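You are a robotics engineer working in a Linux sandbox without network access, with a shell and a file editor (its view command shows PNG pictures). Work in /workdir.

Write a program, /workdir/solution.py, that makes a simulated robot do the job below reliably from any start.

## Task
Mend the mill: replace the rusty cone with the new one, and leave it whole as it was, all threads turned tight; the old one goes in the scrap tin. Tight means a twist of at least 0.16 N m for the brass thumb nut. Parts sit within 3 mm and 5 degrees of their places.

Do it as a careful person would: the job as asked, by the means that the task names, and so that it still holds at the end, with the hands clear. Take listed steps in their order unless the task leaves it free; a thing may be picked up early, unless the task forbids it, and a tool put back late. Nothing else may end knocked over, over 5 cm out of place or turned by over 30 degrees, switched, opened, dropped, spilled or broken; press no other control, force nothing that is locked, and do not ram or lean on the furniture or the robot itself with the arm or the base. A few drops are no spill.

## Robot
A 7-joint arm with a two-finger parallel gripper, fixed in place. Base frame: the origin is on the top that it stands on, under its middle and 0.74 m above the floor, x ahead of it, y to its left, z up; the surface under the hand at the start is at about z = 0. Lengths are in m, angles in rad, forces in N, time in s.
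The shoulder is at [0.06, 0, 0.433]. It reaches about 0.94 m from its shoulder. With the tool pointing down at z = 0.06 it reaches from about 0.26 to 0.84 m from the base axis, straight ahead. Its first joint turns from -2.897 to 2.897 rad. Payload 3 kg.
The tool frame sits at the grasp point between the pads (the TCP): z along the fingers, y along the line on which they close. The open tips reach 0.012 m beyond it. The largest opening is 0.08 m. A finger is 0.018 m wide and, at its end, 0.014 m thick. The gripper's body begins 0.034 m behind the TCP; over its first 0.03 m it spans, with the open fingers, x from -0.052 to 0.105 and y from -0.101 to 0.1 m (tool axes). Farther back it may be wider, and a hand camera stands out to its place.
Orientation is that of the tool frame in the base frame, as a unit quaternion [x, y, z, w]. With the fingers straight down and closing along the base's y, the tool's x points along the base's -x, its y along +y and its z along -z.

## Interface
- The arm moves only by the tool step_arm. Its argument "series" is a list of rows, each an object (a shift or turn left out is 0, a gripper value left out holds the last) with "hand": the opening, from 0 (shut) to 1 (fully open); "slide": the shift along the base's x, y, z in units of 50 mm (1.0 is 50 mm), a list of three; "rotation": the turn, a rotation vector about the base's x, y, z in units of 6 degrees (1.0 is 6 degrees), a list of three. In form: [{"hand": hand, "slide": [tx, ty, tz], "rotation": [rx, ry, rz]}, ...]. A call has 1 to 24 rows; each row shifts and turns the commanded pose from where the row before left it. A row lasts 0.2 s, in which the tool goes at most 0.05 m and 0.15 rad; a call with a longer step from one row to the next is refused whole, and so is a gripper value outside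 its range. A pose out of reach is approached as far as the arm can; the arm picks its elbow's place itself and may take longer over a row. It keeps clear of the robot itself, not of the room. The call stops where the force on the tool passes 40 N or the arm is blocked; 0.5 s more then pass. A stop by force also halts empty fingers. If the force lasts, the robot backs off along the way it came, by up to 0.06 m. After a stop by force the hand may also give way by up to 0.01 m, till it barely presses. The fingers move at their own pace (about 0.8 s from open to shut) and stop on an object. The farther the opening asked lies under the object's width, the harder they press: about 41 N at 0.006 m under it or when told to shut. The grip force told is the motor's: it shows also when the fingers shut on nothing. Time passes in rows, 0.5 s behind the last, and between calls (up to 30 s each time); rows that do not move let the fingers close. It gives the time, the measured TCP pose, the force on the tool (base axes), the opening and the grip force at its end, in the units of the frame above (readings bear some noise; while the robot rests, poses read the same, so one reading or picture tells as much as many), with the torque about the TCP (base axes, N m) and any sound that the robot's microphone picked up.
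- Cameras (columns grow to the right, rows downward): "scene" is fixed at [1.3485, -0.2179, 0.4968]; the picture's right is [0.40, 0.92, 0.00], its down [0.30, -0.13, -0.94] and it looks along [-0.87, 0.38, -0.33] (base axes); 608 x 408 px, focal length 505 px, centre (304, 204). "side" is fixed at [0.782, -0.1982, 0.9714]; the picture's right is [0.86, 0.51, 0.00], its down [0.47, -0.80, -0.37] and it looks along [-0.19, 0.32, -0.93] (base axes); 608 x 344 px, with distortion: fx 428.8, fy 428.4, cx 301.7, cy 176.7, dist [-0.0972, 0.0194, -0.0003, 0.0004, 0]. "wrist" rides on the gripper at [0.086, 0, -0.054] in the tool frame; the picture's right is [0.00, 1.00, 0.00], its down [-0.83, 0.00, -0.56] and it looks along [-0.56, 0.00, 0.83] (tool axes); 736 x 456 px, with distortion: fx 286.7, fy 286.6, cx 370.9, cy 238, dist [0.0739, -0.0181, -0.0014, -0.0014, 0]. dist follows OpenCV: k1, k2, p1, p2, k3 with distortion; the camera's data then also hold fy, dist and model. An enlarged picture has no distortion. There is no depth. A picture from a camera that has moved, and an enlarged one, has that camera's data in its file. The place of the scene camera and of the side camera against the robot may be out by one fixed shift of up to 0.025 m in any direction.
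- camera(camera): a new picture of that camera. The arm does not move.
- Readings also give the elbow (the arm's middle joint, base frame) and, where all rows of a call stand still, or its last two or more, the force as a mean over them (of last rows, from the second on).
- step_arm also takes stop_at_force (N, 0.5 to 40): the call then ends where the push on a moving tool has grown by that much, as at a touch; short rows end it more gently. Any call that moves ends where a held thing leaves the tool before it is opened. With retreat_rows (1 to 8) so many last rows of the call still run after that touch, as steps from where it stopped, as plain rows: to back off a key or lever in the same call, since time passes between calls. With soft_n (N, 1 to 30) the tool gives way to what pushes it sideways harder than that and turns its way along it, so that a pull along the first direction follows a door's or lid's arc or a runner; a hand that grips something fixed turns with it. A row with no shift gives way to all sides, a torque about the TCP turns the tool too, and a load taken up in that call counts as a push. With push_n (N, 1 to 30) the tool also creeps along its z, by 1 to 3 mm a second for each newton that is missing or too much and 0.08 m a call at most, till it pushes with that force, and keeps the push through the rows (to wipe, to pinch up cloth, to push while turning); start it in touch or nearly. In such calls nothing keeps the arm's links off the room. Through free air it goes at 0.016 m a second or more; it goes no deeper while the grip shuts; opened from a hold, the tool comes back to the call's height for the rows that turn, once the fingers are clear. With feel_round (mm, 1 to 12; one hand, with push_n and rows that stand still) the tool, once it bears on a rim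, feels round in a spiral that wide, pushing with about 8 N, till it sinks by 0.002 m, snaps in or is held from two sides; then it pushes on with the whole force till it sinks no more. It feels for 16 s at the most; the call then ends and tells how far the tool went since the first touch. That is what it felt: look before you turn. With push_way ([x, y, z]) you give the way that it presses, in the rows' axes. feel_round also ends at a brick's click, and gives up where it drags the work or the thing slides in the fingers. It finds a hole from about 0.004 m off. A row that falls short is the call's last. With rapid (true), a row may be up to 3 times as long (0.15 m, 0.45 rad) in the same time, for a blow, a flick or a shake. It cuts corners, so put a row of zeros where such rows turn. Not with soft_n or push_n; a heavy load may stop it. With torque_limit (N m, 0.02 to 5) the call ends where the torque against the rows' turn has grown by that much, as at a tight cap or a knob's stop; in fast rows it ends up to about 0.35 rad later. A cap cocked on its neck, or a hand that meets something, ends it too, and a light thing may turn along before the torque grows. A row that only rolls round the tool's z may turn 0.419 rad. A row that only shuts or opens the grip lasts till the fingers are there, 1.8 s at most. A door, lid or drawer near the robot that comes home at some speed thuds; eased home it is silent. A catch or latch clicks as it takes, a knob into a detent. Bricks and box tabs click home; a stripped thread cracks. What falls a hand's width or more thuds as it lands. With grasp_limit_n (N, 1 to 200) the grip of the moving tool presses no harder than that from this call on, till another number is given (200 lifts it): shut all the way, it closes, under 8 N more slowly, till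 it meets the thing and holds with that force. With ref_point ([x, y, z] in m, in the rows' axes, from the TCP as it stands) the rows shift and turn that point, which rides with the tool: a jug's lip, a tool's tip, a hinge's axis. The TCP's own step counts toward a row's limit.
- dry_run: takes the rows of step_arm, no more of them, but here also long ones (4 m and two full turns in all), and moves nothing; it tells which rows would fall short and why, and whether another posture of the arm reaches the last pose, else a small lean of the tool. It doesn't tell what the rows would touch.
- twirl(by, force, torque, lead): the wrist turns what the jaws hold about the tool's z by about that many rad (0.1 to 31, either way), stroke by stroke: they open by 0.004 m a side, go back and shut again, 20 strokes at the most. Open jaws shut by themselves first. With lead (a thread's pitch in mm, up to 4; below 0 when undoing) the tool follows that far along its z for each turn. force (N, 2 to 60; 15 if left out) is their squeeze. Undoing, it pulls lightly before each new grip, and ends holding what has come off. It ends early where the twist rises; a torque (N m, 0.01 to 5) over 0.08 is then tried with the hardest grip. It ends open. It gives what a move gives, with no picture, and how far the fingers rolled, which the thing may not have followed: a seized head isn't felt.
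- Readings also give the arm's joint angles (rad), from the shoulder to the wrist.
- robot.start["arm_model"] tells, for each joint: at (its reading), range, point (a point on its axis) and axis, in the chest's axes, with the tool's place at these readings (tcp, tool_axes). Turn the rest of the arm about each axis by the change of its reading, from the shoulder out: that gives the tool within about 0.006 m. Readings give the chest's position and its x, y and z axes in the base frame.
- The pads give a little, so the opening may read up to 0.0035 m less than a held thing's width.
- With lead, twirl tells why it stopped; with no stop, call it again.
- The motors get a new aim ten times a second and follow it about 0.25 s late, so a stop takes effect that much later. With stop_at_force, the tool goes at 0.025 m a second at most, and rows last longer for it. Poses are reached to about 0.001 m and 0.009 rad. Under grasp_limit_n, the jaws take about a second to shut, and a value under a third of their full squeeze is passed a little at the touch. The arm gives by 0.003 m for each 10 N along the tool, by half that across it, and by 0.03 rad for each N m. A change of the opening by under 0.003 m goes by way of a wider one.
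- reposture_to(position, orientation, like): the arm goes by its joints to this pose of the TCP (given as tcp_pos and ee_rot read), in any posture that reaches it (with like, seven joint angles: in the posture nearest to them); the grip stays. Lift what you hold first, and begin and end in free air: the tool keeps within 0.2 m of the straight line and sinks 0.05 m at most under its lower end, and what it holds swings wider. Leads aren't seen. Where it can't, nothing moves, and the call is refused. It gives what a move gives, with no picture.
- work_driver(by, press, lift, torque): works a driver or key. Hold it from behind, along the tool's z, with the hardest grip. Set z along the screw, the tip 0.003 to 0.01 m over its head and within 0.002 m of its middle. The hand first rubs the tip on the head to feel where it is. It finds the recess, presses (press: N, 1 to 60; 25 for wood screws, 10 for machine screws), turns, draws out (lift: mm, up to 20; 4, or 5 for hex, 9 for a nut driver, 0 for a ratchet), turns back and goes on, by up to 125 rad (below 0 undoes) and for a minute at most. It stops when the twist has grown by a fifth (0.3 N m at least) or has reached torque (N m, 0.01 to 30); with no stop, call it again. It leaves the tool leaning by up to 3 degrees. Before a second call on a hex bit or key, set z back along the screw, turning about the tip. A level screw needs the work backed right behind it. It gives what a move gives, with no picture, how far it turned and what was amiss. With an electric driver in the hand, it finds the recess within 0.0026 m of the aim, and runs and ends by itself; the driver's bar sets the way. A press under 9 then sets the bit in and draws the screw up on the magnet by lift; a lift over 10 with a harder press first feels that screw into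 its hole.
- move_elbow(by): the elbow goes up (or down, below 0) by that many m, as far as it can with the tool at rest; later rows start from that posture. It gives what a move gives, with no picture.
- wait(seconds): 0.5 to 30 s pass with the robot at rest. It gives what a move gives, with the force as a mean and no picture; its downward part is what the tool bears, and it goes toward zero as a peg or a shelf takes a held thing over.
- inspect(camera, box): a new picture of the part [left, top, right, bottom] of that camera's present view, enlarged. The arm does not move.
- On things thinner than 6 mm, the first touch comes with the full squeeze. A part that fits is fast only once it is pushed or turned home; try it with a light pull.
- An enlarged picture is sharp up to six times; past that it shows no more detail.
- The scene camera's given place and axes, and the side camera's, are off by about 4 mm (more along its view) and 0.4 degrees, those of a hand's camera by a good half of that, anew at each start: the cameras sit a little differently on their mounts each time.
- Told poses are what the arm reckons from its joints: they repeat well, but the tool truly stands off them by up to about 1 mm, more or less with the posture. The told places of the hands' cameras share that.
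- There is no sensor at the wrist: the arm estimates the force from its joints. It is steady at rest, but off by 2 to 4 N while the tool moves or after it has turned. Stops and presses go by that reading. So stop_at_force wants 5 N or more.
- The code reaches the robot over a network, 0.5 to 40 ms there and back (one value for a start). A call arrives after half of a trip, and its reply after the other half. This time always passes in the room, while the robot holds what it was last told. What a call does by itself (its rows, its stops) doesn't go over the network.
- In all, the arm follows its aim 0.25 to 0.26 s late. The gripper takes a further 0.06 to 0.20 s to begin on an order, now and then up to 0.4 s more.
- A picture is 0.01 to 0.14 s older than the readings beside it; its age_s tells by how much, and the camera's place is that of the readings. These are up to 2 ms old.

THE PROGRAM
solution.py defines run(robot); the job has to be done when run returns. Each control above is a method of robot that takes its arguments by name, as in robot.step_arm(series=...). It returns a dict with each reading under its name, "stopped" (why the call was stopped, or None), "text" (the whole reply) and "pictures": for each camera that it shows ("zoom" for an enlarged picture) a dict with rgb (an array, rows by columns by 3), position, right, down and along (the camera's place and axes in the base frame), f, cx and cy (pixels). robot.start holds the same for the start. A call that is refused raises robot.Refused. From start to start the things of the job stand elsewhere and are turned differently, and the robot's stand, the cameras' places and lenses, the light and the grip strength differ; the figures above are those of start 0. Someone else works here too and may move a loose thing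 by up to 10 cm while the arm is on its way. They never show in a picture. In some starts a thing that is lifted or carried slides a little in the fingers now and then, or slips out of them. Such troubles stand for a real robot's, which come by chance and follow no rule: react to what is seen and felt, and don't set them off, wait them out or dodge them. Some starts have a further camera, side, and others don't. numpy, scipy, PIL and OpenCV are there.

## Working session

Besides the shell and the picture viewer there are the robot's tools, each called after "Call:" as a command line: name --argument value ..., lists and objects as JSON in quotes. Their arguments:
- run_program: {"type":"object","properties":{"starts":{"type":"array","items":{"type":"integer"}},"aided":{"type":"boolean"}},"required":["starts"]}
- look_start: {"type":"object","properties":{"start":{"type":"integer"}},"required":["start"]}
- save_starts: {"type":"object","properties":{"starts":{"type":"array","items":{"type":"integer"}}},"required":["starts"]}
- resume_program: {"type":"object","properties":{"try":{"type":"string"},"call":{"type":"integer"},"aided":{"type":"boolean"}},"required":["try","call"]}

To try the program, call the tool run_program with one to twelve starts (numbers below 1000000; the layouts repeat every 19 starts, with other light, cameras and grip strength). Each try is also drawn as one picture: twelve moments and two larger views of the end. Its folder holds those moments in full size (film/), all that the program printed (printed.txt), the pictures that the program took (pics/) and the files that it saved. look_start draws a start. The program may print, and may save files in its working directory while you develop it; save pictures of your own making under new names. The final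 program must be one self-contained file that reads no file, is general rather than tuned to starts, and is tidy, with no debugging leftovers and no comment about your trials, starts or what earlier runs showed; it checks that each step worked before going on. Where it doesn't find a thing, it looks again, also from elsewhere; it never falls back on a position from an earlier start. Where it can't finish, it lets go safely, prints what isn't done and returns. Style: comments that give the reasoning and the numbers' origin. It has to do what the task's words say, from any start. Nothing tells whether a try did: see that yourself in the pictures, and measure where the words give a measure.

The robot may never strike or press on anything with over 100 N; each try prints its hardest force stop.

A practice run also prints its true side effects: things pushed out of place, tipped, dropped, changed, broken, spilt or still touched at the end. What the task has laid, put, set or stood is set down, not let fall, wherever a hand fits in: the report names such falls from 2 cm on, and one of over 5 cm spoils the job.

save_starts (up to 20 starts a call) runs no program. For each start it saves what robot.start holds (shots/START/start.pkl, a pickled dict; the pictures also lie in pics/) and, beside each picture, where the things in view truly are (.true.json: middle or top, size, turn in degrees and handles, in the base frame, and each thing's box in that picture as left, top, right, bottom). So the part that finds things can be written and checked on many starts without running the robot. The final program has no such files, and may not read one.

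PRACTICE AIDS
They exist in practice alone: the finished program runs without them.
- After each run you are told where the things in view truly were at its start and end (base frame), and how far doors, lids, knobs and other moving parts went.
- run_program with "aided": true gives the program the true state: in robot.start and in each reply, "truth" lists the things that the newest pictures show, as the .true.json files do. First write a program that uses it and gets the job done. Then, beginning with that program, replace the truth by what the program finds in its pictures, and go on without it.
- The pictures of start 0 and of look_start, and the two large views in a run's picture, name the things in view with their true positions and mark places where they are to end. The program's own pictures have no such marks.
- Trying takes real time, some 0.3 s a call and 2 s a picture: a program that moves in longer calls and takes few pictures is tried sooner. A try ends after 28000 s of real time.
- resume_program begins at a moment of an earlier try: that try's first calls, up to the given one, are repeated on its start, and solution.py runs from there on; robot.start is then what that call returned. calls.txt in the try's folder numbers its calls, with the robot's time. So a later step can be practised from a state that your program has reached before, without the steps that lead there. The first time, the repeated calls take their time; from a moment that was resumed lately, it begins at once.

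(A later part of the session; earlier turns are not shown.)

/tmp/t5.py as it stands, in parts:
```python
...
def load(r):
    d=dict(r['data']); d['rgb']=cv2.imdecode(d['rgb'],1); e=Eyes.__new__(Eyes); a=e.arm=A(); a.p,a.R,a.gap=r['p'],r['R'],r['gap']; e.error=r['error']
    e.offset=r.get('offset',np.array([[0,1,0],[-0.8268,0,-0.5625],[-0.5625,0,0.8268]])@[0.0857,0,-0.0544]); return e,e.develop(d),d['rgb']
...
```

```bash
cd /workdir && cat src/h_job.py; cat dev/dbg.py dev/rec.py dev/sum.py dev/e19.py
```

```text
# ---------------------------------------------------------------------------------------------
# The job
# ---------------------------------------------------------------------------------------------

ROLLS = np.array([1.3, -0.8, -2.9])     # ends and middle of the last joint's range, kept 0.7 rad off its stops
STROKE = ROLLS[0] - ROLLS[2]
LEAD = PITCH * STROKE / (2 * np.pi)
SLIDE = 0.014                           # no part is gripped deeper, so none slides farther and stays held
FOUND = 0.55                            # share of a part's edges that must show for it to count as seen


class Job:
    def __init__(self, robot):
        self.robot, self.arm = robot, Arm(robot)
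        self.eyes, self.kin = Eyes(robot, self.arm), self.arm.kin
        self.parts = make_parts()
        self.nut, self.crank, self.lid, self.hopper, self.rusty, self.new, self.tin = self.parts
        self.mill, self.mill_yaw, self.table, self.hold = None, 0.0, None, None

    # ----- Getting about -----

    def wound(self, yaw, place):
        """The same direction, with the whole turns that bring the last joint nearest to its middle."""
        middle = self.kin.bearing(place) - ROLLS[1]
        return middle + wrap(yaw - middle)

    def ease(self, tcp, yaw, lean):
        """The joints' least margin at this pose and at travelling height above it; 0 if it is out of reach."""
        postures = (self.kin.posture(at(tcp, z), yaw, lean) for z in (tcp[2], TALL))
        return min(0.0 if q is None else self.kin.margin(q) for q in postures)

    def travel(self, place, yaw, lean=0.0):
        """Straight up, then across to above `place`, high enough for the hand and its load to clear everything."""
        arm, hangs = self.arm, self.hold.grip[2] if self.arm.holding else 0.0
        height = max(TALL, SPINDLE_TOP + 0.02 + hangs)
        if self.table and self.table.lookup(self.table.air, np.linspace(arm.aim, place, 20)).min() < 0.09:
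            height = TALL + 0.01 + hangs
        if arm.aim[2] < height - 0.002:
            arm.move(at(arm.aim, height), speed=0.08)
        arm.move(at(place, height), yaw, lean)
        arm.raise_elbow()

    def all_round(self, place, take):
        """Three pictures from that place, which between them see all sides."""
        arm, pictures = self.arm, []
        arm.move(place, lean=0.0)
        yaws = self.kin.bearing(place) - ROLLS
        for yaw in sorted(yaws, reverse=bool(arm.yaw > yaws[1])):
            arm.roll(yaw - arm.yaw, pace=0.25)
            pictures.append(take())
        if place[2] > TALL:
            arm.raise_elbow()
        return pictures

    def in_mill(self, part):
        return part.foot is not None and np.linalg.norm((part.foot - self.mill)[:2]) < 0.008

    def solids(self, but, mill=True):
        """The upright cylinders that the hand has to miss; without the mill's own if the hand works on it."""
        parts = [part for part in self.parts if part is not but and part.foot is not None and (mill or not self.in_mill(part))]
        return [(*self.mill[:2], *size) for size in MILL if mill] + [solid for part in parts for solid in part.cylinders()]

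    # ----- Finding things -----

    def find_mill(self):
        """Its blue lid marks it. Look round from where the hand is, then from over other parts of the table."""
        arm = self.arm
        for place in [arm.aim] + [self.kin.shoulder * [1, 1, 0] + 0.5 * heading(way) + UP * 0.42 for way in (0, 0.7, -0.7)]:
            pictures = self.all_round(place, self.eyes.look)
            found = sightings(pictures, LID_EDGES[::3], place, 0.55, step=0.004, z=self.lid.seat, cap=30)
            for foot, _ in peaks(*found, least=0.4, count=2):
                self.mill, self.views = at(foot, 0), []
                arm.move(at(foot, arm.aim[2]), self.wound(arm.yaw, foot))
                if self.calibrate(0.29):
                    self.mill_yaw = best_yaw(self.views, CRANK_ARM, self.mill + UP * self.crank.seat)
                    return
                arm.move(at(foot, 0.42))
        raise Trouble("the mill was not found")

    def calibrate(self, height):
        """Look at the mill from all sides at this height; this fixes its axis and the camera's error."""
        outline = ring(self.mill + UP * self.lid.seat, 0.046), ring(self.mill + UP * 0.19, 0.015)
        self.views += self.all_round(at(self.mill, height), lambda: self.eyes.zoom(np.vstack(outline), 0.012))
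        axis = self.eyes.calibrate(self.views, self.mill + UP * self.nut.seat, self.mill + UP * self.lid.seat)
        if axis is not None:
            self.mill = at(axis, 0)
            for part in self.parts[:5]:
                part.foot, part.yaw = self.mill + UP * part.seat, self.mill_yaw
        return axis is not None

    def overview(self, place):
        """Three wide pictures from high above that place, with the mill and what is on it blanked."""
        pictures = self.all_round(at(place, 0.42), self.eyes.look)
        for picture in pictures:
            for radius, top in MILL:
                picture.blank(np.vstack([ring(self.mill, radius), ring(self.mill + UP * top, radius)]))
            for part in filter(self.in_mill, self.parts):
                picture.blank(part.outline(part.foot, part.yaw))
        return pictures

    def candidates(self, part, pictures, centre, reach):
        """Likely poses of a part that stands on the table, best first."""
        if part is self.tin:
            places, scores, yaws = sightings(pictures, TIN_OUTLINE, centre, reach, np.arange(0, np.pi, deg(10)), 0.006, cap=20)
        elif part.turns == 4:
            places, scores, yaws = sightings(pictures, CONE_BORE[::2], centre, reach, cap=120)
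        else:
            yaws = np.arange(0, 2 * np.pi, deg(10)) if part.turns else (0.0,)
            places, scores, yaws = sightings(pictures, part.edges[::3], centre, reach, yaws, 0.003, cap=30)
        return peaks(places, scores * self.table.lookup(self.table.top, places), yaws, least=0.4)

    def survey(self):
        """Map the table and find the tin and the new cone on it."""
        for part in self.parts[:5]:
            part.yaw = self.mill_yaw
        pictures = self.overview(self.mill)
        self.table = Table(self.mill, pictures)
        for part in (self.tin, self.new):
            found = self.candidates(part, pictures, self.mill, 0.48)
            if not found:
                raise Trouble("the %s was not found" % part.name)
            part.foot, part.yaw = found[0]
        self.table.update([self.tin, self.new])

    def search(self, part):
        """Find a part that isn't where it was."""
        say("looking for the", part.name)
        self.travel(part.foot, self.wound(self.arm.yaw, part.foot))
        pictures = self.overview(self.arm.aim)
        found = self.candidates(part, pictures, part.foot, 0.3)
        if not found:
            raise Trouble("the %s was not found" % part.name)
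        part.foot, part.yaw = found[0]

    # ----- Picking up and setting down -----

    def way_to_grip(self, part, lean):
        """The hand's yaw for taking a part where it is: the usual one if there is room, else the roomiest."""
        if part.turns == 1:
            options = [(part.yaw + turned, turned / 2) for turned in (0, np.pi)]
        elif part.turns == 4:
            # Closing pads square a standing cone up, so they may meet its flats a little askew.
            options = [(part.yaw + k * np.pi / 2 + askew, 5 * abs(askew)) for k in range(4) for askew in (0, -0.35, 0.35)]
            options = [option for option in options if not (self.in_mill(part) and option[1])]
        else:
            options = [(part.yaw - part.twist + turned, turned and 3) for turned in np.arange(24) * deg(15)]
        return self.roomiest(Hold(part, lean), part.foot, options, self.solids(part, not self.in_mill(part)))

    def roomiest(self, hold, foot, options, solids):
        """Of these (yaw, cost) for the hand with the part at `foot`, the best for room and for the joints."""
        ranked = []
        for yaw, cost in options:
            yaw = self.wound(yaw, foot)
            tcp = hold.tcp(foot, yaw)
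            room = self.table.clearance(tcp, yaw, hold.lean, hold.part.opening, solids)
            ease = self.ease(tcp, yaw, hold.lean)
            if ease:
                ranked.append((min(room, 0.025) + 0.04 * min(ease, 0.6) - 0.002 * cost, yaw))
        if not ranked:
            raise Trouble("the %s is out of reach" % hold.part.name)
        log('   best yaw', hold.part.name, np.round(max(ranked), 3))
        return max(ranked)[1]

    def pick(self, part, lean=None):
        """Take the part from where it is. False if it isn't there."""
        arm, lean = self.arm, part.lean if lean is None else lean
        yaw, mounted = self.way_to_grip(part, lean), self.in_mill(part)
        hold = Hold(part, lean)
        self.travel(hold.tcp(part.foot, yaw), yaw, lean)
        arm.fingers(part.opening)
        # Loose things get moved, so look on the way down: from 0.1 m, then with the tips just clear of it.
        for above, span in () if mounted else ((0.1, 0.012), (0.03, 0.004)):
            arm.move(hold.tcp(part.foot, yaw) + UP * above, yaw, speed=0.1)
            foot, turned, share = self.eyes.check(part, part.foot, part.yaw, span)
            if share < FOUND:
                return False
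            part.foot, part.yaw = foot, turned
            if part.turns and above > 0.05:
                yaw = self.way_to_grip(part, lean)
                if abs(yaw - arm.yaw) > 0.2:
                    self.travel(hold.tcp(part.foot, yaw), yaw, lean)
        tcp = hold.tcp(part.foot, yaw)
        arm.move(tcp + UP * 0.03, yaw, speed=0.1)
        if arm.touch(tcp[2], force=8, speed=0.015):
            return False
        arm.settle(tcp)
        if abs(arm.fingers(0) - part.width) > 0.003:
            arm.fingers(part.opening)
            return False
        hold.twist = part.twist = 0.0 if part.turns == 4 else wrap(part.yaw - yaw)
        self.hold, arm.holding, part.foot = hold, part, None
        return True

    def let_go(self, height):
        """Open the fingers round a part that stands at this height, and note where it does."""
        arm, part = self.arm, self.hold.part
        part.foot, part.yaw = at(self.hold.foot(arm.p, arm.yaw), height), arm.yaw + self.hold.twist
        arm.fingers(part.opening)

    def set_down(self, foot, yaw):
        """Stand the held part at that place, with the hand at that yaw. False if something is in the way."""
        arm, hold = self.arm, self.hold
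        tcp = hold.tcp(foot, yaw)
        self.travel(tcp, yaw, hold.lean)
        arm.move(tcp + UP * 0.05, speed=0.1)
        if arm.touch(tcp[2] + SLIDE + 0.003, force=8, speed=0.02) or not arm.touch(tcp[2] - 0.008):
            return False
        self.let_go(foot[2])
        return True

    def parking_place(self, hold):
        """A place on bare wood and a yaw of the hand, where the held part and the hand both have room."""
        part, table = hold.part, self.table
        feet = grid(self.mill, 0.34, 0.015).reshape(-1, 3)
        feet = feet[table.lookup(table.room, feet) > 0.02]
        feet = feet[table.lookup(table.air, np.linspace(feet, self.mill, 12)).min(0) > 0.04]
        # Near the mill is best, but away from the table's edge and from the cone, which a nudge would topple.
        merit = 0.1 * np.minimum(table.lookup(table.room, feet), 0.08) - 0.06 * np.linalg.norm(feet - self.mill, axis=1)
        if self.new.foot is not None and not self.in_mill(self.new):
            merit += 0.07 * np.minimum(np.linalg.norm(feet - self.new.foot, axis=1), 0.18)
        solids, ranked = self.solids(part), []
        for way in np.arange(12) * deg(30):
            tcps = hold.tcp(feet, way)
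            room = np.minimum(table.clearance(tcps, way, hold.lean, part.opening + 0.01, solids),
                              table.standing_room(part, feet, way + hold.twist, solids) - 0.005)
            # The joints are at ease with the wrist (0.2 m behind the TCP) 0.42 to 0.7 m from the shoulder's axis.
            wrists = tcps - 0.2 * hand_axes(way, hold.lean)[:, 2] - self.kin.shoulder
            strain = np.maximum(np.abs(np.linalg.norm(wrists[:, :2], axis=1) - 0.56) - 0.14, 0)
            scores = np.minimum(room, 0.025) + merit - 0.2 * strain
            ranked += [(scores[i], i, way) for i in np.flatnonzero((room > 0.008) & (strain < 0.08))]
        for _, i, way in sorted(ranked, reverse=True):
            yaw = self.wound(way, feet[i])
            if abs(self.kin.bearing(feet[i]) - yaw - ROLLS[1]) < STROKE / 2 and self.ease(hold.tcp(feet[i], yaw), yaw, hold.lean) > 0.2:
                return feet[i], yaw
        raise Trouble("there is no room for the %s" % part.name)

    def park(self):
        """Stand the held part on the table."""
        for _ in range(3):
            foot, yaw = self.parking_place(self.hold)
            if self.set_down(foot, yaw):
                return True
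            self.table.block(foot)
        raise Trouble("the %s could not be set down" % self.hold.part.name)

    def tin_place(self, hold):
        """A place on the tin's floor, as near its middle as the arm's reach allows, and the hand's yaw."""
        tin, ranked = self.tin, []
        inward = -heading(self.kin.bearing(tin.foot))
        for shift in (0.0, 0.024):      # the floor's shorter half is 0.052 m, the cone's radius 0.018 m
            foot = at(tin.foot + shift * inward, 0.004)
            for yaw in self.kin.bearing(foot) - np.linspace(ROLLS[0], ROLLS[2], 15):
                tcp = hold.tcp(foot, yaw)
                room = self.table.clearance(tcp, yaw, hold.lean, hold.part.opening, self.solids(hold.part))
                ease = self.ease(tcp, yaw, hold.lean)
                if ease and room > 0.005:
                    ranked.append((min(room, 0.03) + 0.04 * min(ease, 0.7) - 0.2 * shift, tuple(foot), yaw))
        return (np.array(max(ranked)[1]), max(ranked)[2]) if ranked else None

    def scrap(self):
        """Stand the rusty cone in the tin."""
        for _ in range(3):
            foot, yaw = self.tin_place(self.hold)
            self.travel(self.hold.tcp(foot, yaw), yaw, self.hold.lean)
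            found, turned, share = self.eyes.check(self.tin, self.tin.foot, self.tin.yaw, 0.015)
            if share >= FOUND:
                self.tin.foot, self.tin.yaw = found, turned
                if self.set_down(*self.tin_place(self.hold)):
                    return True
            self.search(self.tin)
        raise Trouble("the tin was not found")

    # ----- Work on the mill -----

    def thread(self, seat):
        """Lower the held part down the spindle, turned as it was, till its foot bears at that height."""
        arm, hold, part = self.arm, self.hold, self.hold.part
        turns = np.arange(part.turns or 24) * 2 * np.pi / (part.turns or 24)
        options = [(self.mill_yaw - hold.twist + turned, 8 * bool(turned and not part.turns)) for turned in turns]
        yaw = self.roomiest(hold, at(self.mill, seat), options, self.solids(part, mill=False))
        above, height = hold.tcp(at(self.mill, SPINDLE_TOP + SLIDE + 0.003), yaw), seat + hold.grip[2]
        self.travel(above, yaw, hold.lean)
        arm.move(above, speed=0.08)
        arm.settle(above)
        felt = np.inf
        for _ in range(8):
            if arm.p[2] < height + 0.005 or not arm.touch(height + 0.004, force=7, speed=0.008):
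                arm.touch(height - 0.008)
            st(arm, 'lower'); log('   above seat %.4f' % (arm.p[2] - height))
            if arm.p[2] > height + 0.0015:
                arm.feel_round(10)
                st(arm, 'feel'); log('   above seat %.4f' % (arm.p[2] - height))
            # A part that has slid down in the fingers is seated with the hand still high: it sinks no more.
            if arm.p[2] < height + 0.0015 or felt - 0.001 < arm.p[2] < height + SLIDE:
                return True
            felt = arm.p[2]
        return False

    def mount(self):
        """Put the held part on its seat, and see that it is there."""
        arm, part = self.arm, self.hold.part
        if not self.thread(part.seat):
            return False
        self.let_go(part.seat)
        arm.move(arm.aim + UP * 0.03, speed=0.05)
        rise, share = self.eyes.height(part, self.mill + UP * (part.seat + 0.005), part.yaw, 0.009)
        return True

    def nut_height(self):
        """The height of the nut's foot, found by touching its top with shut fingers."""
        arm = self.arm
        arm.move(at(arm.aim, 0.22), speed=0.05)
        arm.move(at(self.mill, 0.22), self.kin.bearing(self.mill) - ROLLS[1], 0.0)
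        arm.fingers(0)
        if not arm.touch(0.195):
            raise Trouble("the nut is not on the spindle")
        height = arm.p[2] - 0.0285      # the nut's height and the tips' reach past the TCP
        st(arm, 'nut top'); log('   nut foot', height)
        arm.move(at(self.mill, 0.22), speed=0.05)
        return height

    def nut_is_free(self):
        """Try the gripped nut with a light pull: 3 mm of the arm's give are 10 N."""
        arm, start, height = self.arm, self.arm.aim, self.arm.p[2]
        arm.line(at(start, height + 0.003), speed=0.01)
        st(arm, 'pull')
        if arm.p[2] > height + 0.002:
            return True
        arm.line(start, speed=0.02)
        return False

    def grip_nut(self, foot, roll, squeeze):
        """Take a new grip on the nut, whose foot is at that height, with the last joint at `roll`."""
        arm = self.arm
        arm.fingers(0.038)
        arm.roll(self.kin.bearing(self.mill) - roll - arm.yaw)
        arm.move(at(self.mill, foot + self.nut.grip[2]), speed=0.03)
        arm.settle(arm.aim, 0.001)
        if abs(arm.fingers(0, squeeze) - self.nut.width) > 0.003:
            raise Trouble("the fingers did not find the nut")

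    def unscrew(self, foot):
        """Turn the nut off from that height, stroke by stroke, and end holding it."""
        arm, nut = self.arm, self.nut
        for stroke in range(14):
            self.grip_nut(foot, ROLLS[0], 30 if stroke else 200)
            arm.roll(STROKE, LEAD)
            st(arm, 'undo'); tr(arm, 'nut')
            foot = min(foot + LEAD, NUT_REST)
            if foot > NUT_REST - 0.001 and self.nut_is_free():
                arm.fingers(0)
                self.hold, arm.holding, nut.foot = Hold(nut, 0.0), nut, None
                return
        raise Trouble("the nut did not come off")

    def screw_on(self):
        """Set the held nut on the spindle and run it down."""
        arm, foot = self.arm, NUT_REST
        if not self.thread(foot):
            return False
        self.let_go(foot)
        st(arm, 'nut on'); tr(arm, 'nut')
        for _ in range(3):
            # With a light grip, which slips at some 0.2 N m, till the nut is as low as it was.
            while foot > self.tight - LEAD / 2:
                self.grip_nut(max(foot, self.tight), ROLLS[2], 15)
                arm.roll(-STROKE, -LEAD, pace=0.3)
                st(arm, 'in'); tr(arm, 'nut', 'crank')
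                foot -= LEAD
            arm.fingers(0.038)
            foot = self.nut_height()
            if foot < self.tight + 0.0006:
                self.nut.foot = self.mill + UP * self.nut.seat
                return True
        raise Trouble("the nut does not run down the thread")

    def tighten(self):
        """Turn slowly with a hard grip till the twist has twice in a row risen to 0.3 N m at once."""
        arm, proofs = self.arm, 0
        for _ in range(8):
            # The arm's estimate of the twist drifts least at this end of the last joint's range.
            self.grip_nut(self.tight, ROLLS[2], 200)
            yaw = arm.yaw
            arm.roll(-1.2, pace=0.05, torque_limit=0.3)
            st(arm, 'tighten'); tr(arm, 'nut', 'crank'); log('   rolled', yaw - arm.yaw, arm.reply['wrist_torque'])
            proofs = proofs + 1 if "torque" in (arm.reply["stopped"] or "") and yaw - arm.yaw < 0.6 else 0
            if proofs == 2:
                arm.fingers(0.045)
                return
        raise Trouble("the nut did not come tight")

    # ----- The steps -----

    def carry(self, part, deliver, lean=None):
        """Take a part and deliver it, again if it was not found, slipped out or would not go in."""
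        for _ in range(6):
            try:
                if not self.arm.holding and not self.pick(part, lean):
                    self.search(part)
                elif deliver():
                    return
                else:
                    self.park()
            except Dropped:
                say("the", part.name, "slipped out of the fingers")
                st(self.arm, 'DROP')
                part.foot = at(self.arm.p, 0)
                self.search(part)
        raise Trouble("the %s could not be brought to its place" % part.name)

    def mend(self):
        self.find_mill()
        self.survey()
        self.arm.fingers(0.05)
        if not self.calibrate(0.215):
            raise Trouble("the mill could not be measured")
        self.tight = self.nut_height()
        self.unscrew(self.tight)
        for part in (self.nut, self.crank, self.lid, self.hopper):
            self.carry(part, self.park)
        lean = next(lean for lean in deg([0, -15, -30]) if self.tin_place(Hold(self.rusty, lean)))
        self.carry(self.rusty, self.scrap, lean)
        for part in (self.new, self.hopper, self.lid, self.crank):
            self.carry(part, self.mount)
        self.carry(self.nut, self.screw_on)
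        self.tighten()
        log('nut height', self.nut_height() - self.tight)
        self.arm.move(at(self.mill, 0.35))


def run(robot):
    job = Job(robot)
    try:
        job.mend()
        say("done")
    except Trouble as trouble:
        say("not done:", trouble)


import pickle, time, traceback
np.set_printoptions(precision=4, suppress=True, linewidth=170)
_log = open('log.txt', 'w')
def log(*a):
    print(*a, file=_log, flush=True)
TRUTH = {}
def note(reply):
    for t in reply.get('truth', []): TRUTH[t['name']] = t
def tr(arm, *names):
    for t in arm.reply.get('truth', []):
        if any(n in t['name'] for n in names): log('   TRUE', t['name'], t.get('centre'), t['yaw'], t.get('tilt'), t.get('foot_top_z'))
def tru(arm, name):
    return TRUTH.get(name)
def st(arm, tag=''):
    r = arm.reply
    log('%-10s' % tag, arm.p, 'yaw %.1f' % np.degrees(arm.yaw), 'F', r['ft_force'], 'gap', r['finger_gap'], 'q', np.round(arm.q, 1), 't', r['clock'], (r['stopped'] or '')[:60])
_old_read = Arm.read
_seen = {}
def _read(self, reply):
    _old_read(self, reply); note(reply)
    h = str(getattr(self.holding, 'name', self.holding))
    for t in reply.get('truth', []):
        if 'centre' not in t and 'top' not in t: continue
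        c = np.array(t.get('centre', t.get('top'))); n = t['name']; yaw = t['yaw']; tilt = t.get('tilt', 0)
        held = bool(self.holding) and n.endswith(h)
        if held:
            c = self.R.T @ (c - self.p); yaw = np.degrees(wrap(deg(yaw) - np.arctan2(-self.R[0, 1], self.R[1, 1])))
        old = _seen.get(n)
        if old is None or old[0] != held:
            _seen[n] = (held, c, yaw, tilt)
            if old is not None: log('   #', n, 'HELD' if held else 'free', np.round(c, 4), 'yaw %.0f tilt %s' % (yaw, tilt), 't', reply['clock'])
        elif np.linalg.norm(c - old[1]) > 0.0022 or (abs(wrap(deg(yaw - old[2]))) > deg(4) and 'nut' not in n) or abs(tilt - old[3]) > 3:
            log('   #', n, 'SLID' if held else 'MOVED', np.round(c, 4), 'by', np.round(c - old[1], 4), 'yaw %.0f tilt %s' % (yaw, tilt), 't', reply['clock'], 'tcp', self.p, 'gap', self.gap)
            _seen[n] = (held, c, yaw, tilt)
    return reply
Arm.read = _read


# records every check / slide with the truth
REC = []
NAMES = {'nut': 'brass thumb nut', 'crank': 'mill crank', 'lid': 'hopper lid', 'hopper': 'brass hopper', 'rusty cone': 'rusty cone', 'new cone': 'new cone', 'tin': 'scrap'}
_develop = Eyes.develop
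def _dev(self, data):
    self.last = data; return _develop(self, data)
Eyes.develop = _dev
class _R:
    def __init__(self, r): self.r = r; self.n = 0
    def __getattr__(self, k):
        v = getattr(self.r, k)
        if k in ('camera', 'inspect'):
            def f(**kw):
                r = v(**kw); note(r); self.n += 1; return r
            return f
        return v
def _rec(self, kind, part, **kw):
    d = dict(self.last); d['rgb'] = cv2.imencode('.png', np.asarray(d['rgb']))[1]
    REC.append(dict(kind=kind, name=part.name, data=d, p=self.arm.p, R=self.arm.R, gap=self.arm.gap, error=self.error, offset=self.offset, truth=TRUTH.get(NAMES[part.name]), all=dict(TRUTH), **kw))
    pickle.dump(REC, open('rec.pkl', 'wb'))
def true_foot(part):
    t = TRUTH.get(NAMES[part.name])
    if t is None: return None, None
    c = np.array(t.get('centre', t.get('top')), float); y = deg(t['yaw'])
    if part.name == 'crank': c = c - 0.035 * heading(y)
    return c, y
_check = Eyes.check
def _chk(self, part, foot, yaw, span=0.008):
    f, y, share = _check(self, part, foot, yaw, span)
    _rec(self, 'check', part, foot=foot, yaw=yaw, span=span, out=(f, y, share))
    c, ty = true_foot(part)
    if c is None:
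        log('  check', part.name, 'moved', np.round((f - foot)[:2] * 1e3, 1), 'share %.2f' % share); return f, y, share
    e = (f - c)[:2]; ey = np.degrees(wrap(y - ty, 2 * np.pi / part.turns)) if part.turns else 0
    log('  check', part.name, 'moved', np.round((f - foot)[:2] * 1e3, 1), 'err', np.round(e * 1e3, 1), 'yaw err %.1f share %.2f' % (ey, share))
    if CHEAT and np.linalg.norm((c - foot)[:2]) < 0.012 and TRUTH[NAMES[part.name]].get('tilt', 0) < 6 and (share < FOUND or np.linalg.norm(e) > (0.006 if part.name == 'tin' else 0.0022) or abs(ey) > 6):
        log('  CHEAT'); return at(c, foot[2]), ty if part.turns else yaw, 1.0
    return f, y, share
Eyes.check = _chk
_height = Eyes.height
def _hgt(self, part, foot, yaw, span):
    x, share = _height(self, part, foot, yaw, span)
    _rec(self, 'height', part, foot=foot, yaw=yaw, span=span, out=(x, share))
    t = TRUTH.get(NAMES[part.name])
    log('  height', part.name, 'above seat %.1f' % ((foot[2] + x - part.seat) * 1e3), 'share %.2f' % share, t and (t['foot_top_z'], t['yaw'], t['tilt']))
    return x, share
Eyes.height = _hgt
def _wrap(name):
    f = getattr(Job, name)
    def g(self, *a, **k):
        r = f(self, *a, **k)
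        log(name, *[getattr(v, 'name', '') for v in a], '->', r if not isinstance(r, list) else len(r), 't', self.arm.reply['clock'], 'real %.0f' % (time.time() - _T0)); return r
    setattr(Job, name, g)
_T0 = time.time()
for _n in 'find_mill calibrate survey search way_to_grip pick parking_place set_down tin_place mount unscrew screw_on'.split(): _wrap(_n)
_run0 = run
def run(robot):
    note(robot.start); _run0(_R(robot))
CHEAT = False
_survey = Job.survey
def _sv(self):
    _survey(self); pickle.dump(dict(table=self.table.__dict__, mill=self.mill, yaw=self.mill_yaw, parts=[(p.foot, p.yaw) for p in self.parts]), open('survey.pkl', 'wb'))
Job.survey = _sv
import sys,glob,re
for r in sorted(glob.glob('/workdir/runs/%s_start*'%sys.argv[1]),key=lambda r:int(r.split('start')[-1])):
    L=open(r+'/log.txt').read().split('\n'); pat=sys.argv[2] if len(sys.argv)>2 else 'SLID|MOVED|DROP|CHEAT|Error'
    print('==',r.split('/')[-1],[l for l in L if l.startswith('real')], open(r+'/printed.txt').read().strip().replace('\n',' | ')[:200])
    for l in L:
        if re.search(pat,l) and not ('thumb nut MOVED' in l and ' 0.003]' in l.replace('-0.003',' 0.003') or 'thumb nut MOVED' in l and '0.19' in l): print('  ',re.sub(r' +',' ',l)[:int(sys.argv[3]) if len(sys.argv)>3 else 150])
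def _run0(robot):
    j=Job(robot); a=j.arm; rng=np.random.default_rng(int(abs(robot.start['joint angles'][2]*1e3+float(np.asarray(robot.start['pictures']['wrist']['rgb']).sum()%9973))))
    j.find_mill(); j.survey(); a.fingers(0.05); j.calibrate(0.215); j.tight=0.174; j.unscrew(0.174)
    for part in j.parts[:5]:
        try:
            if not a.holding and not j.pick(part): log('DROPTEST',part.name,'no pick'); continue
            h=j.hold; foot,yaw=j.parking_place(h); top=max(TALL,SPINDLE_TOP+0.02+h.grip[2]); phase=rng.choice(3,p=[.45,.4,.15]); u=rng.random()
            p0=a.aim.copy(); p1=at(p0,top); p2=at(h.tcp(foot,yaw),top); p3=h.tcp(foot,yaw)
            legs=[(p1,a.yaw,0.08),(p2,yaw,0.15),(p3+UP*0.03,yaw,0.1)]
            for p,y,v in legs[:phase]: a.move(p,y,speed=v)
            p,y,v=legs[phase]
            real=robot.step_arm
            class Rb:
                Refused=robot.Refused
                def step_arm(self,series,**k):
                    n=max(0,min(len(series)-1,int((0.3+0.7*u if phase==0 else u)*len(series)))); series=series[:n+3]; series[n]['hand']=min(1,(a.gap+0.008)/0.08); return real(series=series,**k)
            a.robot=Rb(); a.holding=None
            a.line(p,y,speed=v); a.robot=robot; a.sync(); where=a.p.copy()
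            a.read(robot.wait(seconds=4)); a.move(at(a.aim,0.33)); robot.camera(camera='scene'); robot.camera(camera='wrist')
            t=TRUTH[NAMES[part.name]]; Rm=turn(-UP*j.mill_yaw)
            log('DROPTEST',part.name,'phase',phase,'from',np.round(Rm@(h.foot(where,a.yaw)-j.mill),2),'to',np.round(Rm@(t['centre']-j.mill),3),'tilt',t['tilt'],t['foot_top_z'])
            part.foot=None
            if np.linalg.norm((t['centre']-j.mill)[:2])<0.04 and t['tilt']<8 and t['centre'][2]>0.1:
                part.foot=at(j.mill,t['foot_top_z'][0]+0.0025*(part.name=='crank')); part.yaw=deg(t['yaw'])
                if j.pick(part): j.park()
        except Trouble as e:
            a.robot=robot; a.holding=None; part.foot=None; log('DROPTEST',part.name,'trouble',repr(e))
```

```bash
cd /workdir && cat dev/tail.py dev/off.py; cat /tmp/t2.py /tmp/t5.py /tmp/t14.py; ls runs | tail -30; ls runs/031_start35; nproc; free -g
```

```text
_run = run
def run(robot):
    t0 = time.time()
    try:
        _run(robot)
    except Exception:
        log(traceback.format_exc()); print('CRASH', traceback.format_exc().strip().split('\n')[-1])
    log('real', time.time() - t0)
import sys, json, glob, re, pickle, os
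def src(*names):
    g = {}
    exec(compile(''.join(open('/workdir/src/%s.py' % n).read() for n in names), 'src', 'exec'), g); return g
import numpy as np, cv2
np.set_printoptions(precision=4, suppress=True, linewidth=190)
def data(path):
    c = json.load(open(path.replace('.png', '.json'))); c['rgb'] = cv2.imread(path)[:, :, ::-1].copy(); return c
def truths(s):
    th = {}
    for f in glob.glob(f'/workdir/shots/{s%19}/pics/*.true.json'):
        for t in json.load(open(f))['things']: th[t['name']] = t
    return th
def start(s): return pickle.load(open(f'/workdir/shots/{s%19}/start.pkl', 'rb'))
def tagged(run):
    """pictures of a survey run by tag"""
    files = sorted(f for f in glob.glob(run + '/pics/*.png') if 'scene' not in f and 'side' not in f and '/000_' not in f)
    tags = [l.split()[1] for l in open(run + '/log.txt') if l.startswith('PIC')]
    out = {}
    for f, t in zip(files, tags): out.setdefault(t, []).append(f)
    return out
RUNS = sorted(glob.glob('/workdir/runs/01[78]_start*'), key=lambda r: int(r.split('start')[-1]))
def num(r): return int(r.split('start')[-1])
def sheet(tiles, cols, out='/workdir/m.png', scale=1):
    tiles = [np.clip(t, 0, 255).astype(np.uint8) if t.ndim == 3 else np.dstack([np.clip(t, 0, 255).astype(np.uint8)] * 3) for t in tiles]
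    h = max(t.shape[0] for t in tiles); w = max(t.shape[1] for t in tiles)
    tiles = [np.pad(t, ((0, h - t.shape[0] + 2), (0, w - t.shape[1] + 2), (0, 0))) for t in tiles]
    while len(tiles) % cols: tiles.append(0 * tiles[0])
    im = np.vstack([np.hstack(tiles[i:i + cols]) for i in range(0, len(tiles), cols)])[:, :, ::-1]
    if scale != 1: im = cv2.resize(im, None, fx=scale, fy=scale, interpolation=cv2.INTER_AREA if scale < 1 else cv2.INTER_LINEAR)
    cv2.imwrite(out, im)
import sys; sys.path.insert(0,'/workdir/dev')
from off import *
import time
G=src('a_head','b_arm','c_picture','d_fit','e_parts','f_eyes','g_table','h_job'); globals().update(G)
def job_of(run):
    d=pickle.load(open(run+'/survey.pkl','rb')); j=Job.__new__(Job); j.kin=Kinematics(start(num(run))); j.parts=make_parts()
    j.nut,j.crank,j.lid,j.hopper,j.rusty,j.new,j.tin=j.parts; j.mill=d['mill']; j.mill_yaw=d['yaw']; j.table=Table.__new__(Table); j.table.__dict__.update(d['table'])
    for p,(f,y) in zip(j.parts,d['parts']): p.foot,p.yaw=f,y
    return j
if __name__=='__main__':
    j=job_of(sys.argv[1]); tb=j.table
    print([(p.name,p.foot) for p in j.parts], j.kin.shoulder)
    sheet([tb.bare*255.,tb.room*3000+100,tb.air*3000+100],3,scale=1.5)
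    j.hold=Hold(j.nut,0); j.nut.foot=None
    print(j.parking_place())
import sys; sys.path.insert(0,'/workdir/dev')
from off import *
globals().update(src('a_head','b_arm','c_picture','d_fit','e_parts','f_eyes','g_table'))
class A: pass
def load(r):
    d=dict(r['data']); d['rgb']=cv2.imdecode(d['rgb'],1); e=Eyes.__new__(Eyes); a=e.arm=A(); a.p,a.R,a.gap=r['p'],r['R'],r['gap']; e.error=r['error']
    e.offset=r.get('offset',np.array([[0,1,0],[-0.8268,0,-0.5625],[-0.5625,0,0.8268]])@[0.0857,0,-0.0544]); return e,e.develop(d),d['rgb']
PARTS={p.name:p for p in make_parts()}
def draw(im,pic,edges,foot,axes,col=(255,0,0)):
    sh,n=edges.seen(pic,foot,axes)
    for u in pic.pixel(foot+sh.points@axes.T): cv2.circle(im,(int(round(u[0])),int(round(u[1]))),2,col,-1)
def hold_of(r):
    h=Hold(PARTS[r['name']],r['lean'],r['twist']); h.grip=r['grip'].copy(); return h
if __name__=='__main__':
    R=pickle.load(open(sys.argv[1]+'/rec.pkl','rb')); tiles=[]; seen=set()
    for r in R[::-1]:
        if r['kind']!='slide' or (r['name'],r['p'][2]>0.17) in seen: continue
        if r['p'][2]<0.17: continue
        seen.add((r['name'],r['p'][2]>0.17))
        e,pic,im=load(r); im=im.copy(); im[np.isnan(pic.rgb[...,0])]//=2; h=hold_of(r); draw(im,pic,h.part.edges,*h.pose(e.arm)); tiles.append(im)
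    sheet(tiles,3,scale=0.8)
import sys; sys.path.insert(0,'/tmp')
from t2 import *
def survey_pics(r):
    fs=sorted(glob.glob(r+'/pics/*_wrist.png')); zs=sorted(glob.glob(r+'/pics/*_zoom.png'))
    first=int(zs[0].split('/')[-1][:3]); fs=[f for f in fs if int(f.split('/')[-1][:3])>first][:3]
    return [Picture(data(f)) for f in fs]
if __name__=='__main__':
  tiles=[]
  for r in sorted(glob.glob('/workdir/runs/027_*'),key=num):
    j=job_of(r); tb=j.table; red=0; seen=0; dark=0; rgb=0
    for pic in survey_pics(r):
        for radius, top in MILL: pic.blank(np.vstack([ring(j.mill, radius), ring(j.mill + UP * top, radius)]))
        c=pic.sample(tb.cells,1.0); t=tint(c); shown=np.isfinite(t[...,0]); off=t-np.median(t[shown&(tb.distance<0.22)],axis=0)
        red=red+((off[...,1]>0.055)&(off[...,0]>-0.07)); seen=seen+shown; rgb=rgb+np.nan_to_num(c)
    floor=(seen>0)&(red>=0.6*seen)
    im=rgb/np.maximum(seen,1)[...,None]; im[floor]=im[floor]*0.5+[0,0,120]; im[tb.bare]=im[tb.bare]*0.5+[0,90,0]
    im=np.clip(im,0,255).astype(np.uint8)[::-1,::-1].copy(); cv2.putText(im,str(num(r)),(3,14),0,0.5,(255,255,0),1); tiles.append(im)
  sheet(tiles,4,scale=1.3)
027_start30
027_start31
028_start2
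028_start21
028_start23
028_start28
029_start25
030_start27
031_start32
031_start33
031_start34
031_start35
031_start36
031_start37
031_start45
031_start46
031_start48
031_start49
032_start19
032_start20
032_start21
032_start22
032_start23
032_start25
032_start26
032_start27
032_start30
032_start31
032_start33
032_start36
calls.txt
film
film.png
log.txt
pics
printed.txt
rec.pkl
solution.py
survey.pkl
2
               total        used        free      shared  buff/cache   available
Mem:               3           0           3           0           0           3
Swap:              0           0           0
```

View /workdir/start0/pics/000_scene.png

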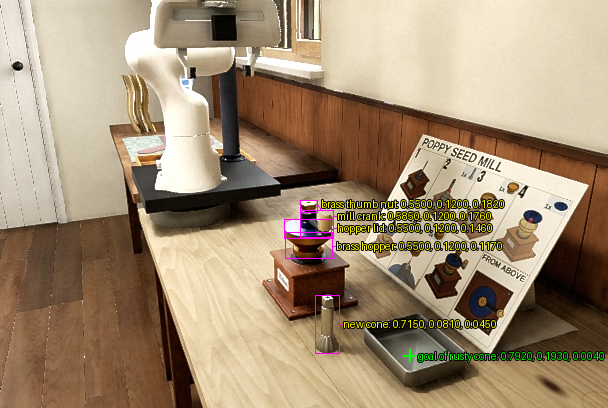

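```bash
cd /workdir && grep -v '^undo\|^in \|TRUE brass thumb' runs/031_start35/log.txt | cut -c1-190 | sed -n '1,200p' | awk 'NR>45' | head -130
```

```text
tin_place  -> (array([0.5535, 0.5006, 0.004 ]), np.float64(3.6925558434898487)) t 269.9 real 174
  check tin moved [-2.  -0.9] err [0.5 0.7] yaw err 0.2 share 0.75
tin_place  -> (array([0.5515, 0.4997, 0.004 ]), np.float64(3.6936295312256475)) t 275.8 real 181
   # rusty cone free [0.553 0.498 0.049] yaw 121 tilt 0 t 286.6
set_down   -> True t 286.6 real 189
   best yaw new cone [0.026 3.142]
way_to_grip new cone  -> 3.1415926535897936 t 286.6 real 189
  check new cone moved [-1.1  0.5] err [-1.6  1.1] yaw err 0.0 share 1.00
   best yaw new cone [0.026 2.548]
way_to_grip new cone  -> 2.548180707911721 t 293.8 real 193
  check new cone moved [-0.4  0.5] err [-2.   1.7] yaw err 6.0 share 1.00
pick new cone  -> True t 304.4 real 200
   best yaw new cone [0.045 2.356]
   # new cone HELD [0.0026 0.0001 0.043 ] yaw 90 tilt 0 t 307.5
lower      [0.3734 0.3331 0.171 ] yaw 135.0 F [0.9, -0.3, -3.4] gap 0.0129 q [ 0.8  0.3 -0.   2.5  0.   0.3 -1.5] t 328.6 stopped in row 9: the force on the tool changed by as much a
   above seat 0.0000
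   # new cone free [0.375 0.332 0.128] yaw -135 tilt 0 t 329.6
  height new cone above seat 0.1 share 0.42 ([0.083, 0.173], -135.0, 0)
mount -> True t 330.7 real 229
   best yaw hopper [0.045 0.   ]
way_to_grip hopper  -> 0.0 t 330.7 real 229
  check hopper moved [ 0.1 -0.7] err [-0.   0.3] yaw err 0.0 share 0.93
  check hopper moved [-0.1  0.2] err [-0.1  0.5] yaw err 0.0 share 0.89
pick hopper  -> True t 348.7 real 240
   best yaw hopper [0.049 0.785]
   # brass hopper HELD [-0.016   0.0415  0.0175] yaw 1 tilt 0 t 352.3
lower      [0.4045 0.3039 0.14  ] yaw 45.2 F [-1.0, 0.2, -1.9] gap 0.0042 q [ 0.7  0.7  0.   1.9 -0.   1.4 -0. ] t 372.8 stopped in row 8: the force on the tool changed by as much a
   above seat -0.0005
   # brass hopper free [0.374 0.332 0.117] yaw 46 tilt 0 t 373.7
  height hopper above seat -0.5 share 0.68 ([0.093, 0.14], 46.0, 0)
mount -> True t 374.8 real 261
   best yaw lid [0.041 2.615]
way_to_grip lid  -> 2.615239628754492 t 374.8 real 261
  check lid moved [-0.3 -0.1] err [-0.8  1.2] yaw err 0.0 share 1.00
  check lid moved [-0.2  0.2] err [-1.   1.4] yaw err 0.0 share 0.99
pick lid  -> True t 391.4 real 272
   best yaw lid [0.045 0.785]
   # hopper lid HELD [0.0009 0.0003 0.0114] yaw 0 tilt 0 t 395.3
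   # hopper lid SLID [-0.0005 -0.0012  0.0175] by [-0.0014 -0.0015  0.0061] yaw -0 tilt 0 t 400.4 tcp [0.3737 0.3336 0.2805] gap 0.0293
lower      [0.3738 0.3332 0.1631] yaw 44.7 F [0.0, -0.5, 1.1] gap 0.0293 q [ 0.8  0.3  0.   2.5 -0.1  0.3  0.1] t 410.9 stopped in row 16: the force on the tool changed by as much 
   above seat 0.0061
   # new cone MOVED [0.375 0.332 0.128] by [0. 0. 0.] yaw -123 tilt 0 t 418.0 tcp [0.3735 0.332  0.1626] gap 0.0293
feel       [0.3735 0.332  0.1626] yaw 45.0 F [0.9, 1.8, 1.9] gap 0.0293 q [ 0.8  0.3  0.   2.5 -0.1  0.3  0.1] t 418.0 stopped in row 3: it sank and bears again, or is held from t
   above seat 0.0056
lower      [0.3735 0.332  0.1625] yaw 44.9 F [-1.1, -0.3, 0.4] gap 0.0293 q [ 0.8  0.3  0.   2.5 -0.1  0.3  0.1] t 419.8 stopped in row 2: the force on the tool changed by as much a
   above seat 0.0055
feel       [0.3721 0.3334 0.1625] yaw 45.2 F [0.9, -0.6, -1.3] gap 0.0293 q [ 0.8  0.3  0.1  2.5 -0.1  0.3  0.1] t 425.1 stopped in row 3: it sank and bears again, or is held from t
   above seat 0.0055
   # hopper lid free [0.373 0.333 0.146] yaw 45 tilt 0 t 426.0
  height lid above seat -0.2 share 0.28 ([0.134, 0.157], 45.0, 0)
mount -> True t 427.2 real 318
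   best yaw crank [0.049 0.526]
way_to_grip crank  -> 0.5263604529804962 t 427.2 real 318
  check crank moved [ 0.4 -0.2] err [-0.6  1.9] yaw err -1.0 share 0.82
   best yaw crank [0.049 0.541]
way_to_grip crank  -> 0.541117200669194 t 434.5 real 323
  check crank moved [0.1 0.4] err [-0.5  2.4] yaw err -0.7 share 0.82
pick crank  -> True t 440.2 real 328
   best yaw crank [0.045 0.781]
   # mill crank HELD [-0.0343 -0.0019 -0.0049] yaw -0 tilt 0 t 444.1
lower      [0.3737 0.333  0.1869] yaw 44.7 F [-0.5, -0.9, -0.6] gap 0.0293 q [ 0.7  0.2  0.1  2.5 -0.1  0.4  0.1] t 452.1 stopped in row 21: the force on the tool changed by as much 
   above seat 0.0159
feel       [0.3731 0.3346 0.1865] yaw 42.6 F [-2.7, 0.3, 8.6] gap 0.0293 q [ 0.7  0.2  0.1  2.5 -0.1  0.4  0.1] t 469.3 
   above seat 0.0155
lower      [0.3732 0.3336 0.1864] yaw 42.6 F [-0.7, -0.8, 0.8] gap 0.0293 q [ 0.7  0.2  0.1  2.5 -0.1  0.4  0.1] t 470.5 stopped in row 4: the force on the tool changed by as much a
   above seat 0.0154
feel       [0.3735 0.3358 0.1861] yaw 41.9 F [-3.0, 0.4, 9.2] gap 0.0293 q [ 0.7  0.2  0.1  2.5 -0.1  0.4  0.2] t 487.7 
   above seat 0.0151
lower      [0.3735 0.3353 0.1861] yaw 41.8 F [-0.6, -1.5, 1.1] gap 0.0293 q [ 0.7  0.2  0.1  2.5 -0.1  0.4  0.1] t 489.0 stopped in row 4: the force on the tool changed by as much a
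   above seat 0.0151
feel       [0.3697 0.3338 0.1854] yaw 40.9 F [2.0, -2.2, 9.4] gap 0.0293 q [ 0.7  0.2  0.1  2.5 -0.1  0.4  0.2] t 505.9 
   above seat 0.0144
lower      [0.3699 0.3336 0.1853] yaw 41.0 F [-0.1, -0.8, 3.1] gap 0.0293 q [ 0.7  0.2  0.1  2.5 -0.1  0.4  0.2] t 507.1 stopped in row 3: the force on the tool changed by as much a
   above seat 0.0143
feel       [0.3729 0.3332 0.185 ] yaw 38.9 F [2.0, -9.3, 9.2] gap 0.0293 q [ 0.7  0.2  0.1  2.5 -0.1  0.4  0.2] t 524.1 
   above seat 0.0140
   # mill crank free [0.513 0.439 0.036] yaw -151 tilt 156 t 525.8
   # mill crank MOVED [0.545 0.459 0.012] by [ 0.032  0.02  -0.024] yaw -150 tilt 166 t 527.0 tcp [0.3701 0.3361 0.2125] gap 0.0452
  height crank above seat 2.2 share 0.26 ([-0.019, 0.043], -150.0, 166)
mount -> True t 527.7 real 414
   best yaw nut [0.049 3.144]
way_to_grip nut  -> 3.143592660923143 t 527.7 real 414
   # rusty cone MOVED [0.554 0.502 0.049] by [0.001 0.004 0.   ] yaw 125 tilt 0 t 529.4 tcp [0.3731 0.3335 0.2797] gap 0.0452
  check nut moved [ 0.6 -0.2] err [-0.7  1.3] yaw err 0.0 share 0.89
  check nut moved [-0.3  0.2] err [-1.   1.5] yaw err 0.0 share 0.86
pick nut  -> True t 548.4 real 426
   best yaw nut [0.045 0.785]
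   # brass thumb nut HELD [0.0017 0.001  0.0057] yaw 60 tilt 0 t 552.3
   # brass thumb nut SLID [ 0.0004 -0.0014  0.0076] by [-0.0013 -0.0024  0.0019] yaw 60 tilt 1 t 557.7 tcp [0.3802 0.3292 0.2796] gap 0.0289
lower      [0.3741 0.333  0.1993] yaw 44.9 F [-0.8, 2.4, -0.6] gap 0.0289 q [ 0.7  0.2  0.1  2.5 -0.1  0.4  0.1] t 565.0 stopped in row 11: the force on the tool changed by as much 
   above seat 0.0033
feel       [0.3737 0.3338 0.198 ] yaw 44.0 F [-2.5, -2.1, 4.4] gap 0.0285 q [ 0.7  0.2  0.2  2.5 -0.1  0.4  0.1] t 573.4 stopped in row 3: it sank and bears again, or is held from t
   above seat 0.0020
lower      [0.3737 0.3338 0.198 ] yaw 44.2 F [0.3, 0.0, 0.8] gap 0.0285 q [ 0.7  0.2  0.1  2.5 -0.1  0.4  0.1] t 574.5 stopped in row 2: the force on the tool changed by as much a
   above seat 0.0020
feel       [0.3736 0.3331 0.1981] yaw 44.3 F [0.8, 0.5, 0.5] gap 0.0285 q [ 0.7  0.2  0.1  2.5 -0.1  0.4  0.1] t 578.9 stopped in row 3: it sank and bears again, or is held from t
   above seat 0.0021
   # brass thumb nut free [0.375 0.332 0.19 ] yaw 105 tilt 0 t 579.8
nut on     [0.3736 0.3331 0.1981] yaw 44.3 F [0.4, -0.6, -0.5] gap 0.0445 q [ 0.7  0.2  0.1  2.5 -0.1  0.4  0.1] t 579.8 
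   TRUE mill crank [0.545, 0.459, 0.012] -150.0 166 [-0.019, 0.043]
   TRUE mill crank [0.545, 0.459, 0.012] -150.0 166 [-0.019, 0.043]
   # brass thumb nut MOVED [0.375 0.332 0.187] by [ 0.     0.    -0.003] yaw 103 tilt 0 t 608.2 tcp [0.3741 0.3328 0.1927] gap 0.0296
   TRUE mill crank [0.545, 0.459, 0.012] -150.0 166 [-0.019, 0.043]
   TRUE mill crank [0.545, 0.459, 0.012] -150.0 166 [-0.019, 0.043]
   TRUE mill crank [0.545, 0.459, 0.012] -150.0 166 [-0.019, 0.043]
   TRUE mill crank [0.545, 0.459, 0.012] -150.0 166 [-0.019, 0.043]
   # brass thumb nut MOVED [0.375 0.332 0.184] by [ 0.     0.    -0.003] yaw -141 tilt 0 t 650.8 tcp [0.3733 0.3332 0.1903] gap 0.0293
   TRUE mill crank [0.545, 0.459, 0.012] -150.0 166 [-0.019, 0.043]
   TRUE mill crank [0.545, 0.459, 0.012] -150.0 166 [-0.019, 0.043]
   TRUE mill crank [0.545, 0.459, 0.012] -150.0 166 [-0.019, 0.043]
   TRUE mill crank [0.545, 0.459, 0.012] -150.0 166 [-0.019, 0.043]
nut top    [0.3731 0.3325 0.2026] yaw 93.5 F [0.4, 0.6, 2.1] gap 0.0 q [ 0.6  0.2  0.2  2.5 -0.1  0.4 -0.8] t 695.1 stopped in row 19: the force on the tool changed by as much 
   nut foot 0.1741
screw_on -> True t 696.0 real 532
tighten    [0.3735 0.333  0.1882] yaw 209.4 F [-0.8, 1.0, 0.4] gap 0.0289 q [ 0.4  0.2  0.4  2.5 -0.2  0.4 -2.7] t 702.8 stopped in row 3: the torque grew by the amount asked; the c
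   TRUE mill crank [0.545, 0.459, 0.012] -150.0 166 [-0.019, 0.043]
   rolled 0.06000744660991053 [-0.03, 0.09, 0.05]
tighten    [0.3734 0.333  0.1881] yaw 209.1 F [1.3, -0.3, 0.1] gap 0.0289 q [ 0.4  0.2  0.4  2.5 -0.2  0.4 -2.7] t 707.3 stopped in row 3: the torque grew by the amount asked; the c
   TRUE mill crank [0.545, 0.459, 0.012] -150.0 166 [-0.019, 0.043]
   rolled 0.0663186190767 [0.11, 0.06, -0.31]
nut top    [0.3735 0.3332 0.2026] yaw 93.1 F [-0.3, 0.3, 2.1] gap 0.0 q [ 0.6  0.2  0.2  2.5 -0.1  0.4 -0.7] t 720.4 stopped in row 19: the force on the tool changed by as much 
   nut foot 0.1741
nut height -9.999999999998899e-05
real 544.452038526535
```

```bash
cd /workdir && cat runs/031_start35/printed.txt; python - <<'E'
import json,glob
for f in glob.glob('/workdir/shots/0/pics/*scene*.true.json'):
    for t in json.load(open(f))['things']: print(t)
E
```

```text
done
{'name': 'new cone', 'centre': [0.715, 0.081, 0.045], 'size': [0.035, 0.035, 0.09], 'yaw': -3.0, 'tilt': 0, 'foot_top_z': [0.0, 0.09], 'box': [315, 295, 339, 353]}
{'name': 'brass hopper', 'centre': [0.55, 0.12, 0.117], 'size': [0.086, 0.088, 0.047], 'yaw': 0.0, 'tilt': 0, 'foot_top_z': [0.093, 0.14], 'box': [285, 232, 332, 258]}
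{'name': 'hopper lid', 'centre': [0.55, 0.12, 0.146], 'size': [0.09, 0.092, 0.023], 'yaw': 0.0, 'tilt': 0, 'foot_top_z': [0.134, 0.157], 'box': [284, 219, 333, 238]}
{'name': 'mill crank', 'centre': [0.585, 0.12, 0.176], 'size': [0.099, 0.03, 0.038], 'yaw': 0.0, 'tilt': 3, 'foot_top_z': [0.155, 0.197], 'box': [300, 210, 333, 237]}
{'name': 'brass thumb nut', 'centre': [0.55, 0.12, 0.182], 'size': [0.029, 0.029, 0.016], 'yaw': 0.0, 'tilt': 0, 'foot_top_z': [0.174, 0.19], 'box': [300, 200, 317, 212]}
{'name': 'scrap', 'top': [0.792, 0.193, 0.004], 'size': [0.124, 0.104], 'yaw': 0.0}
```

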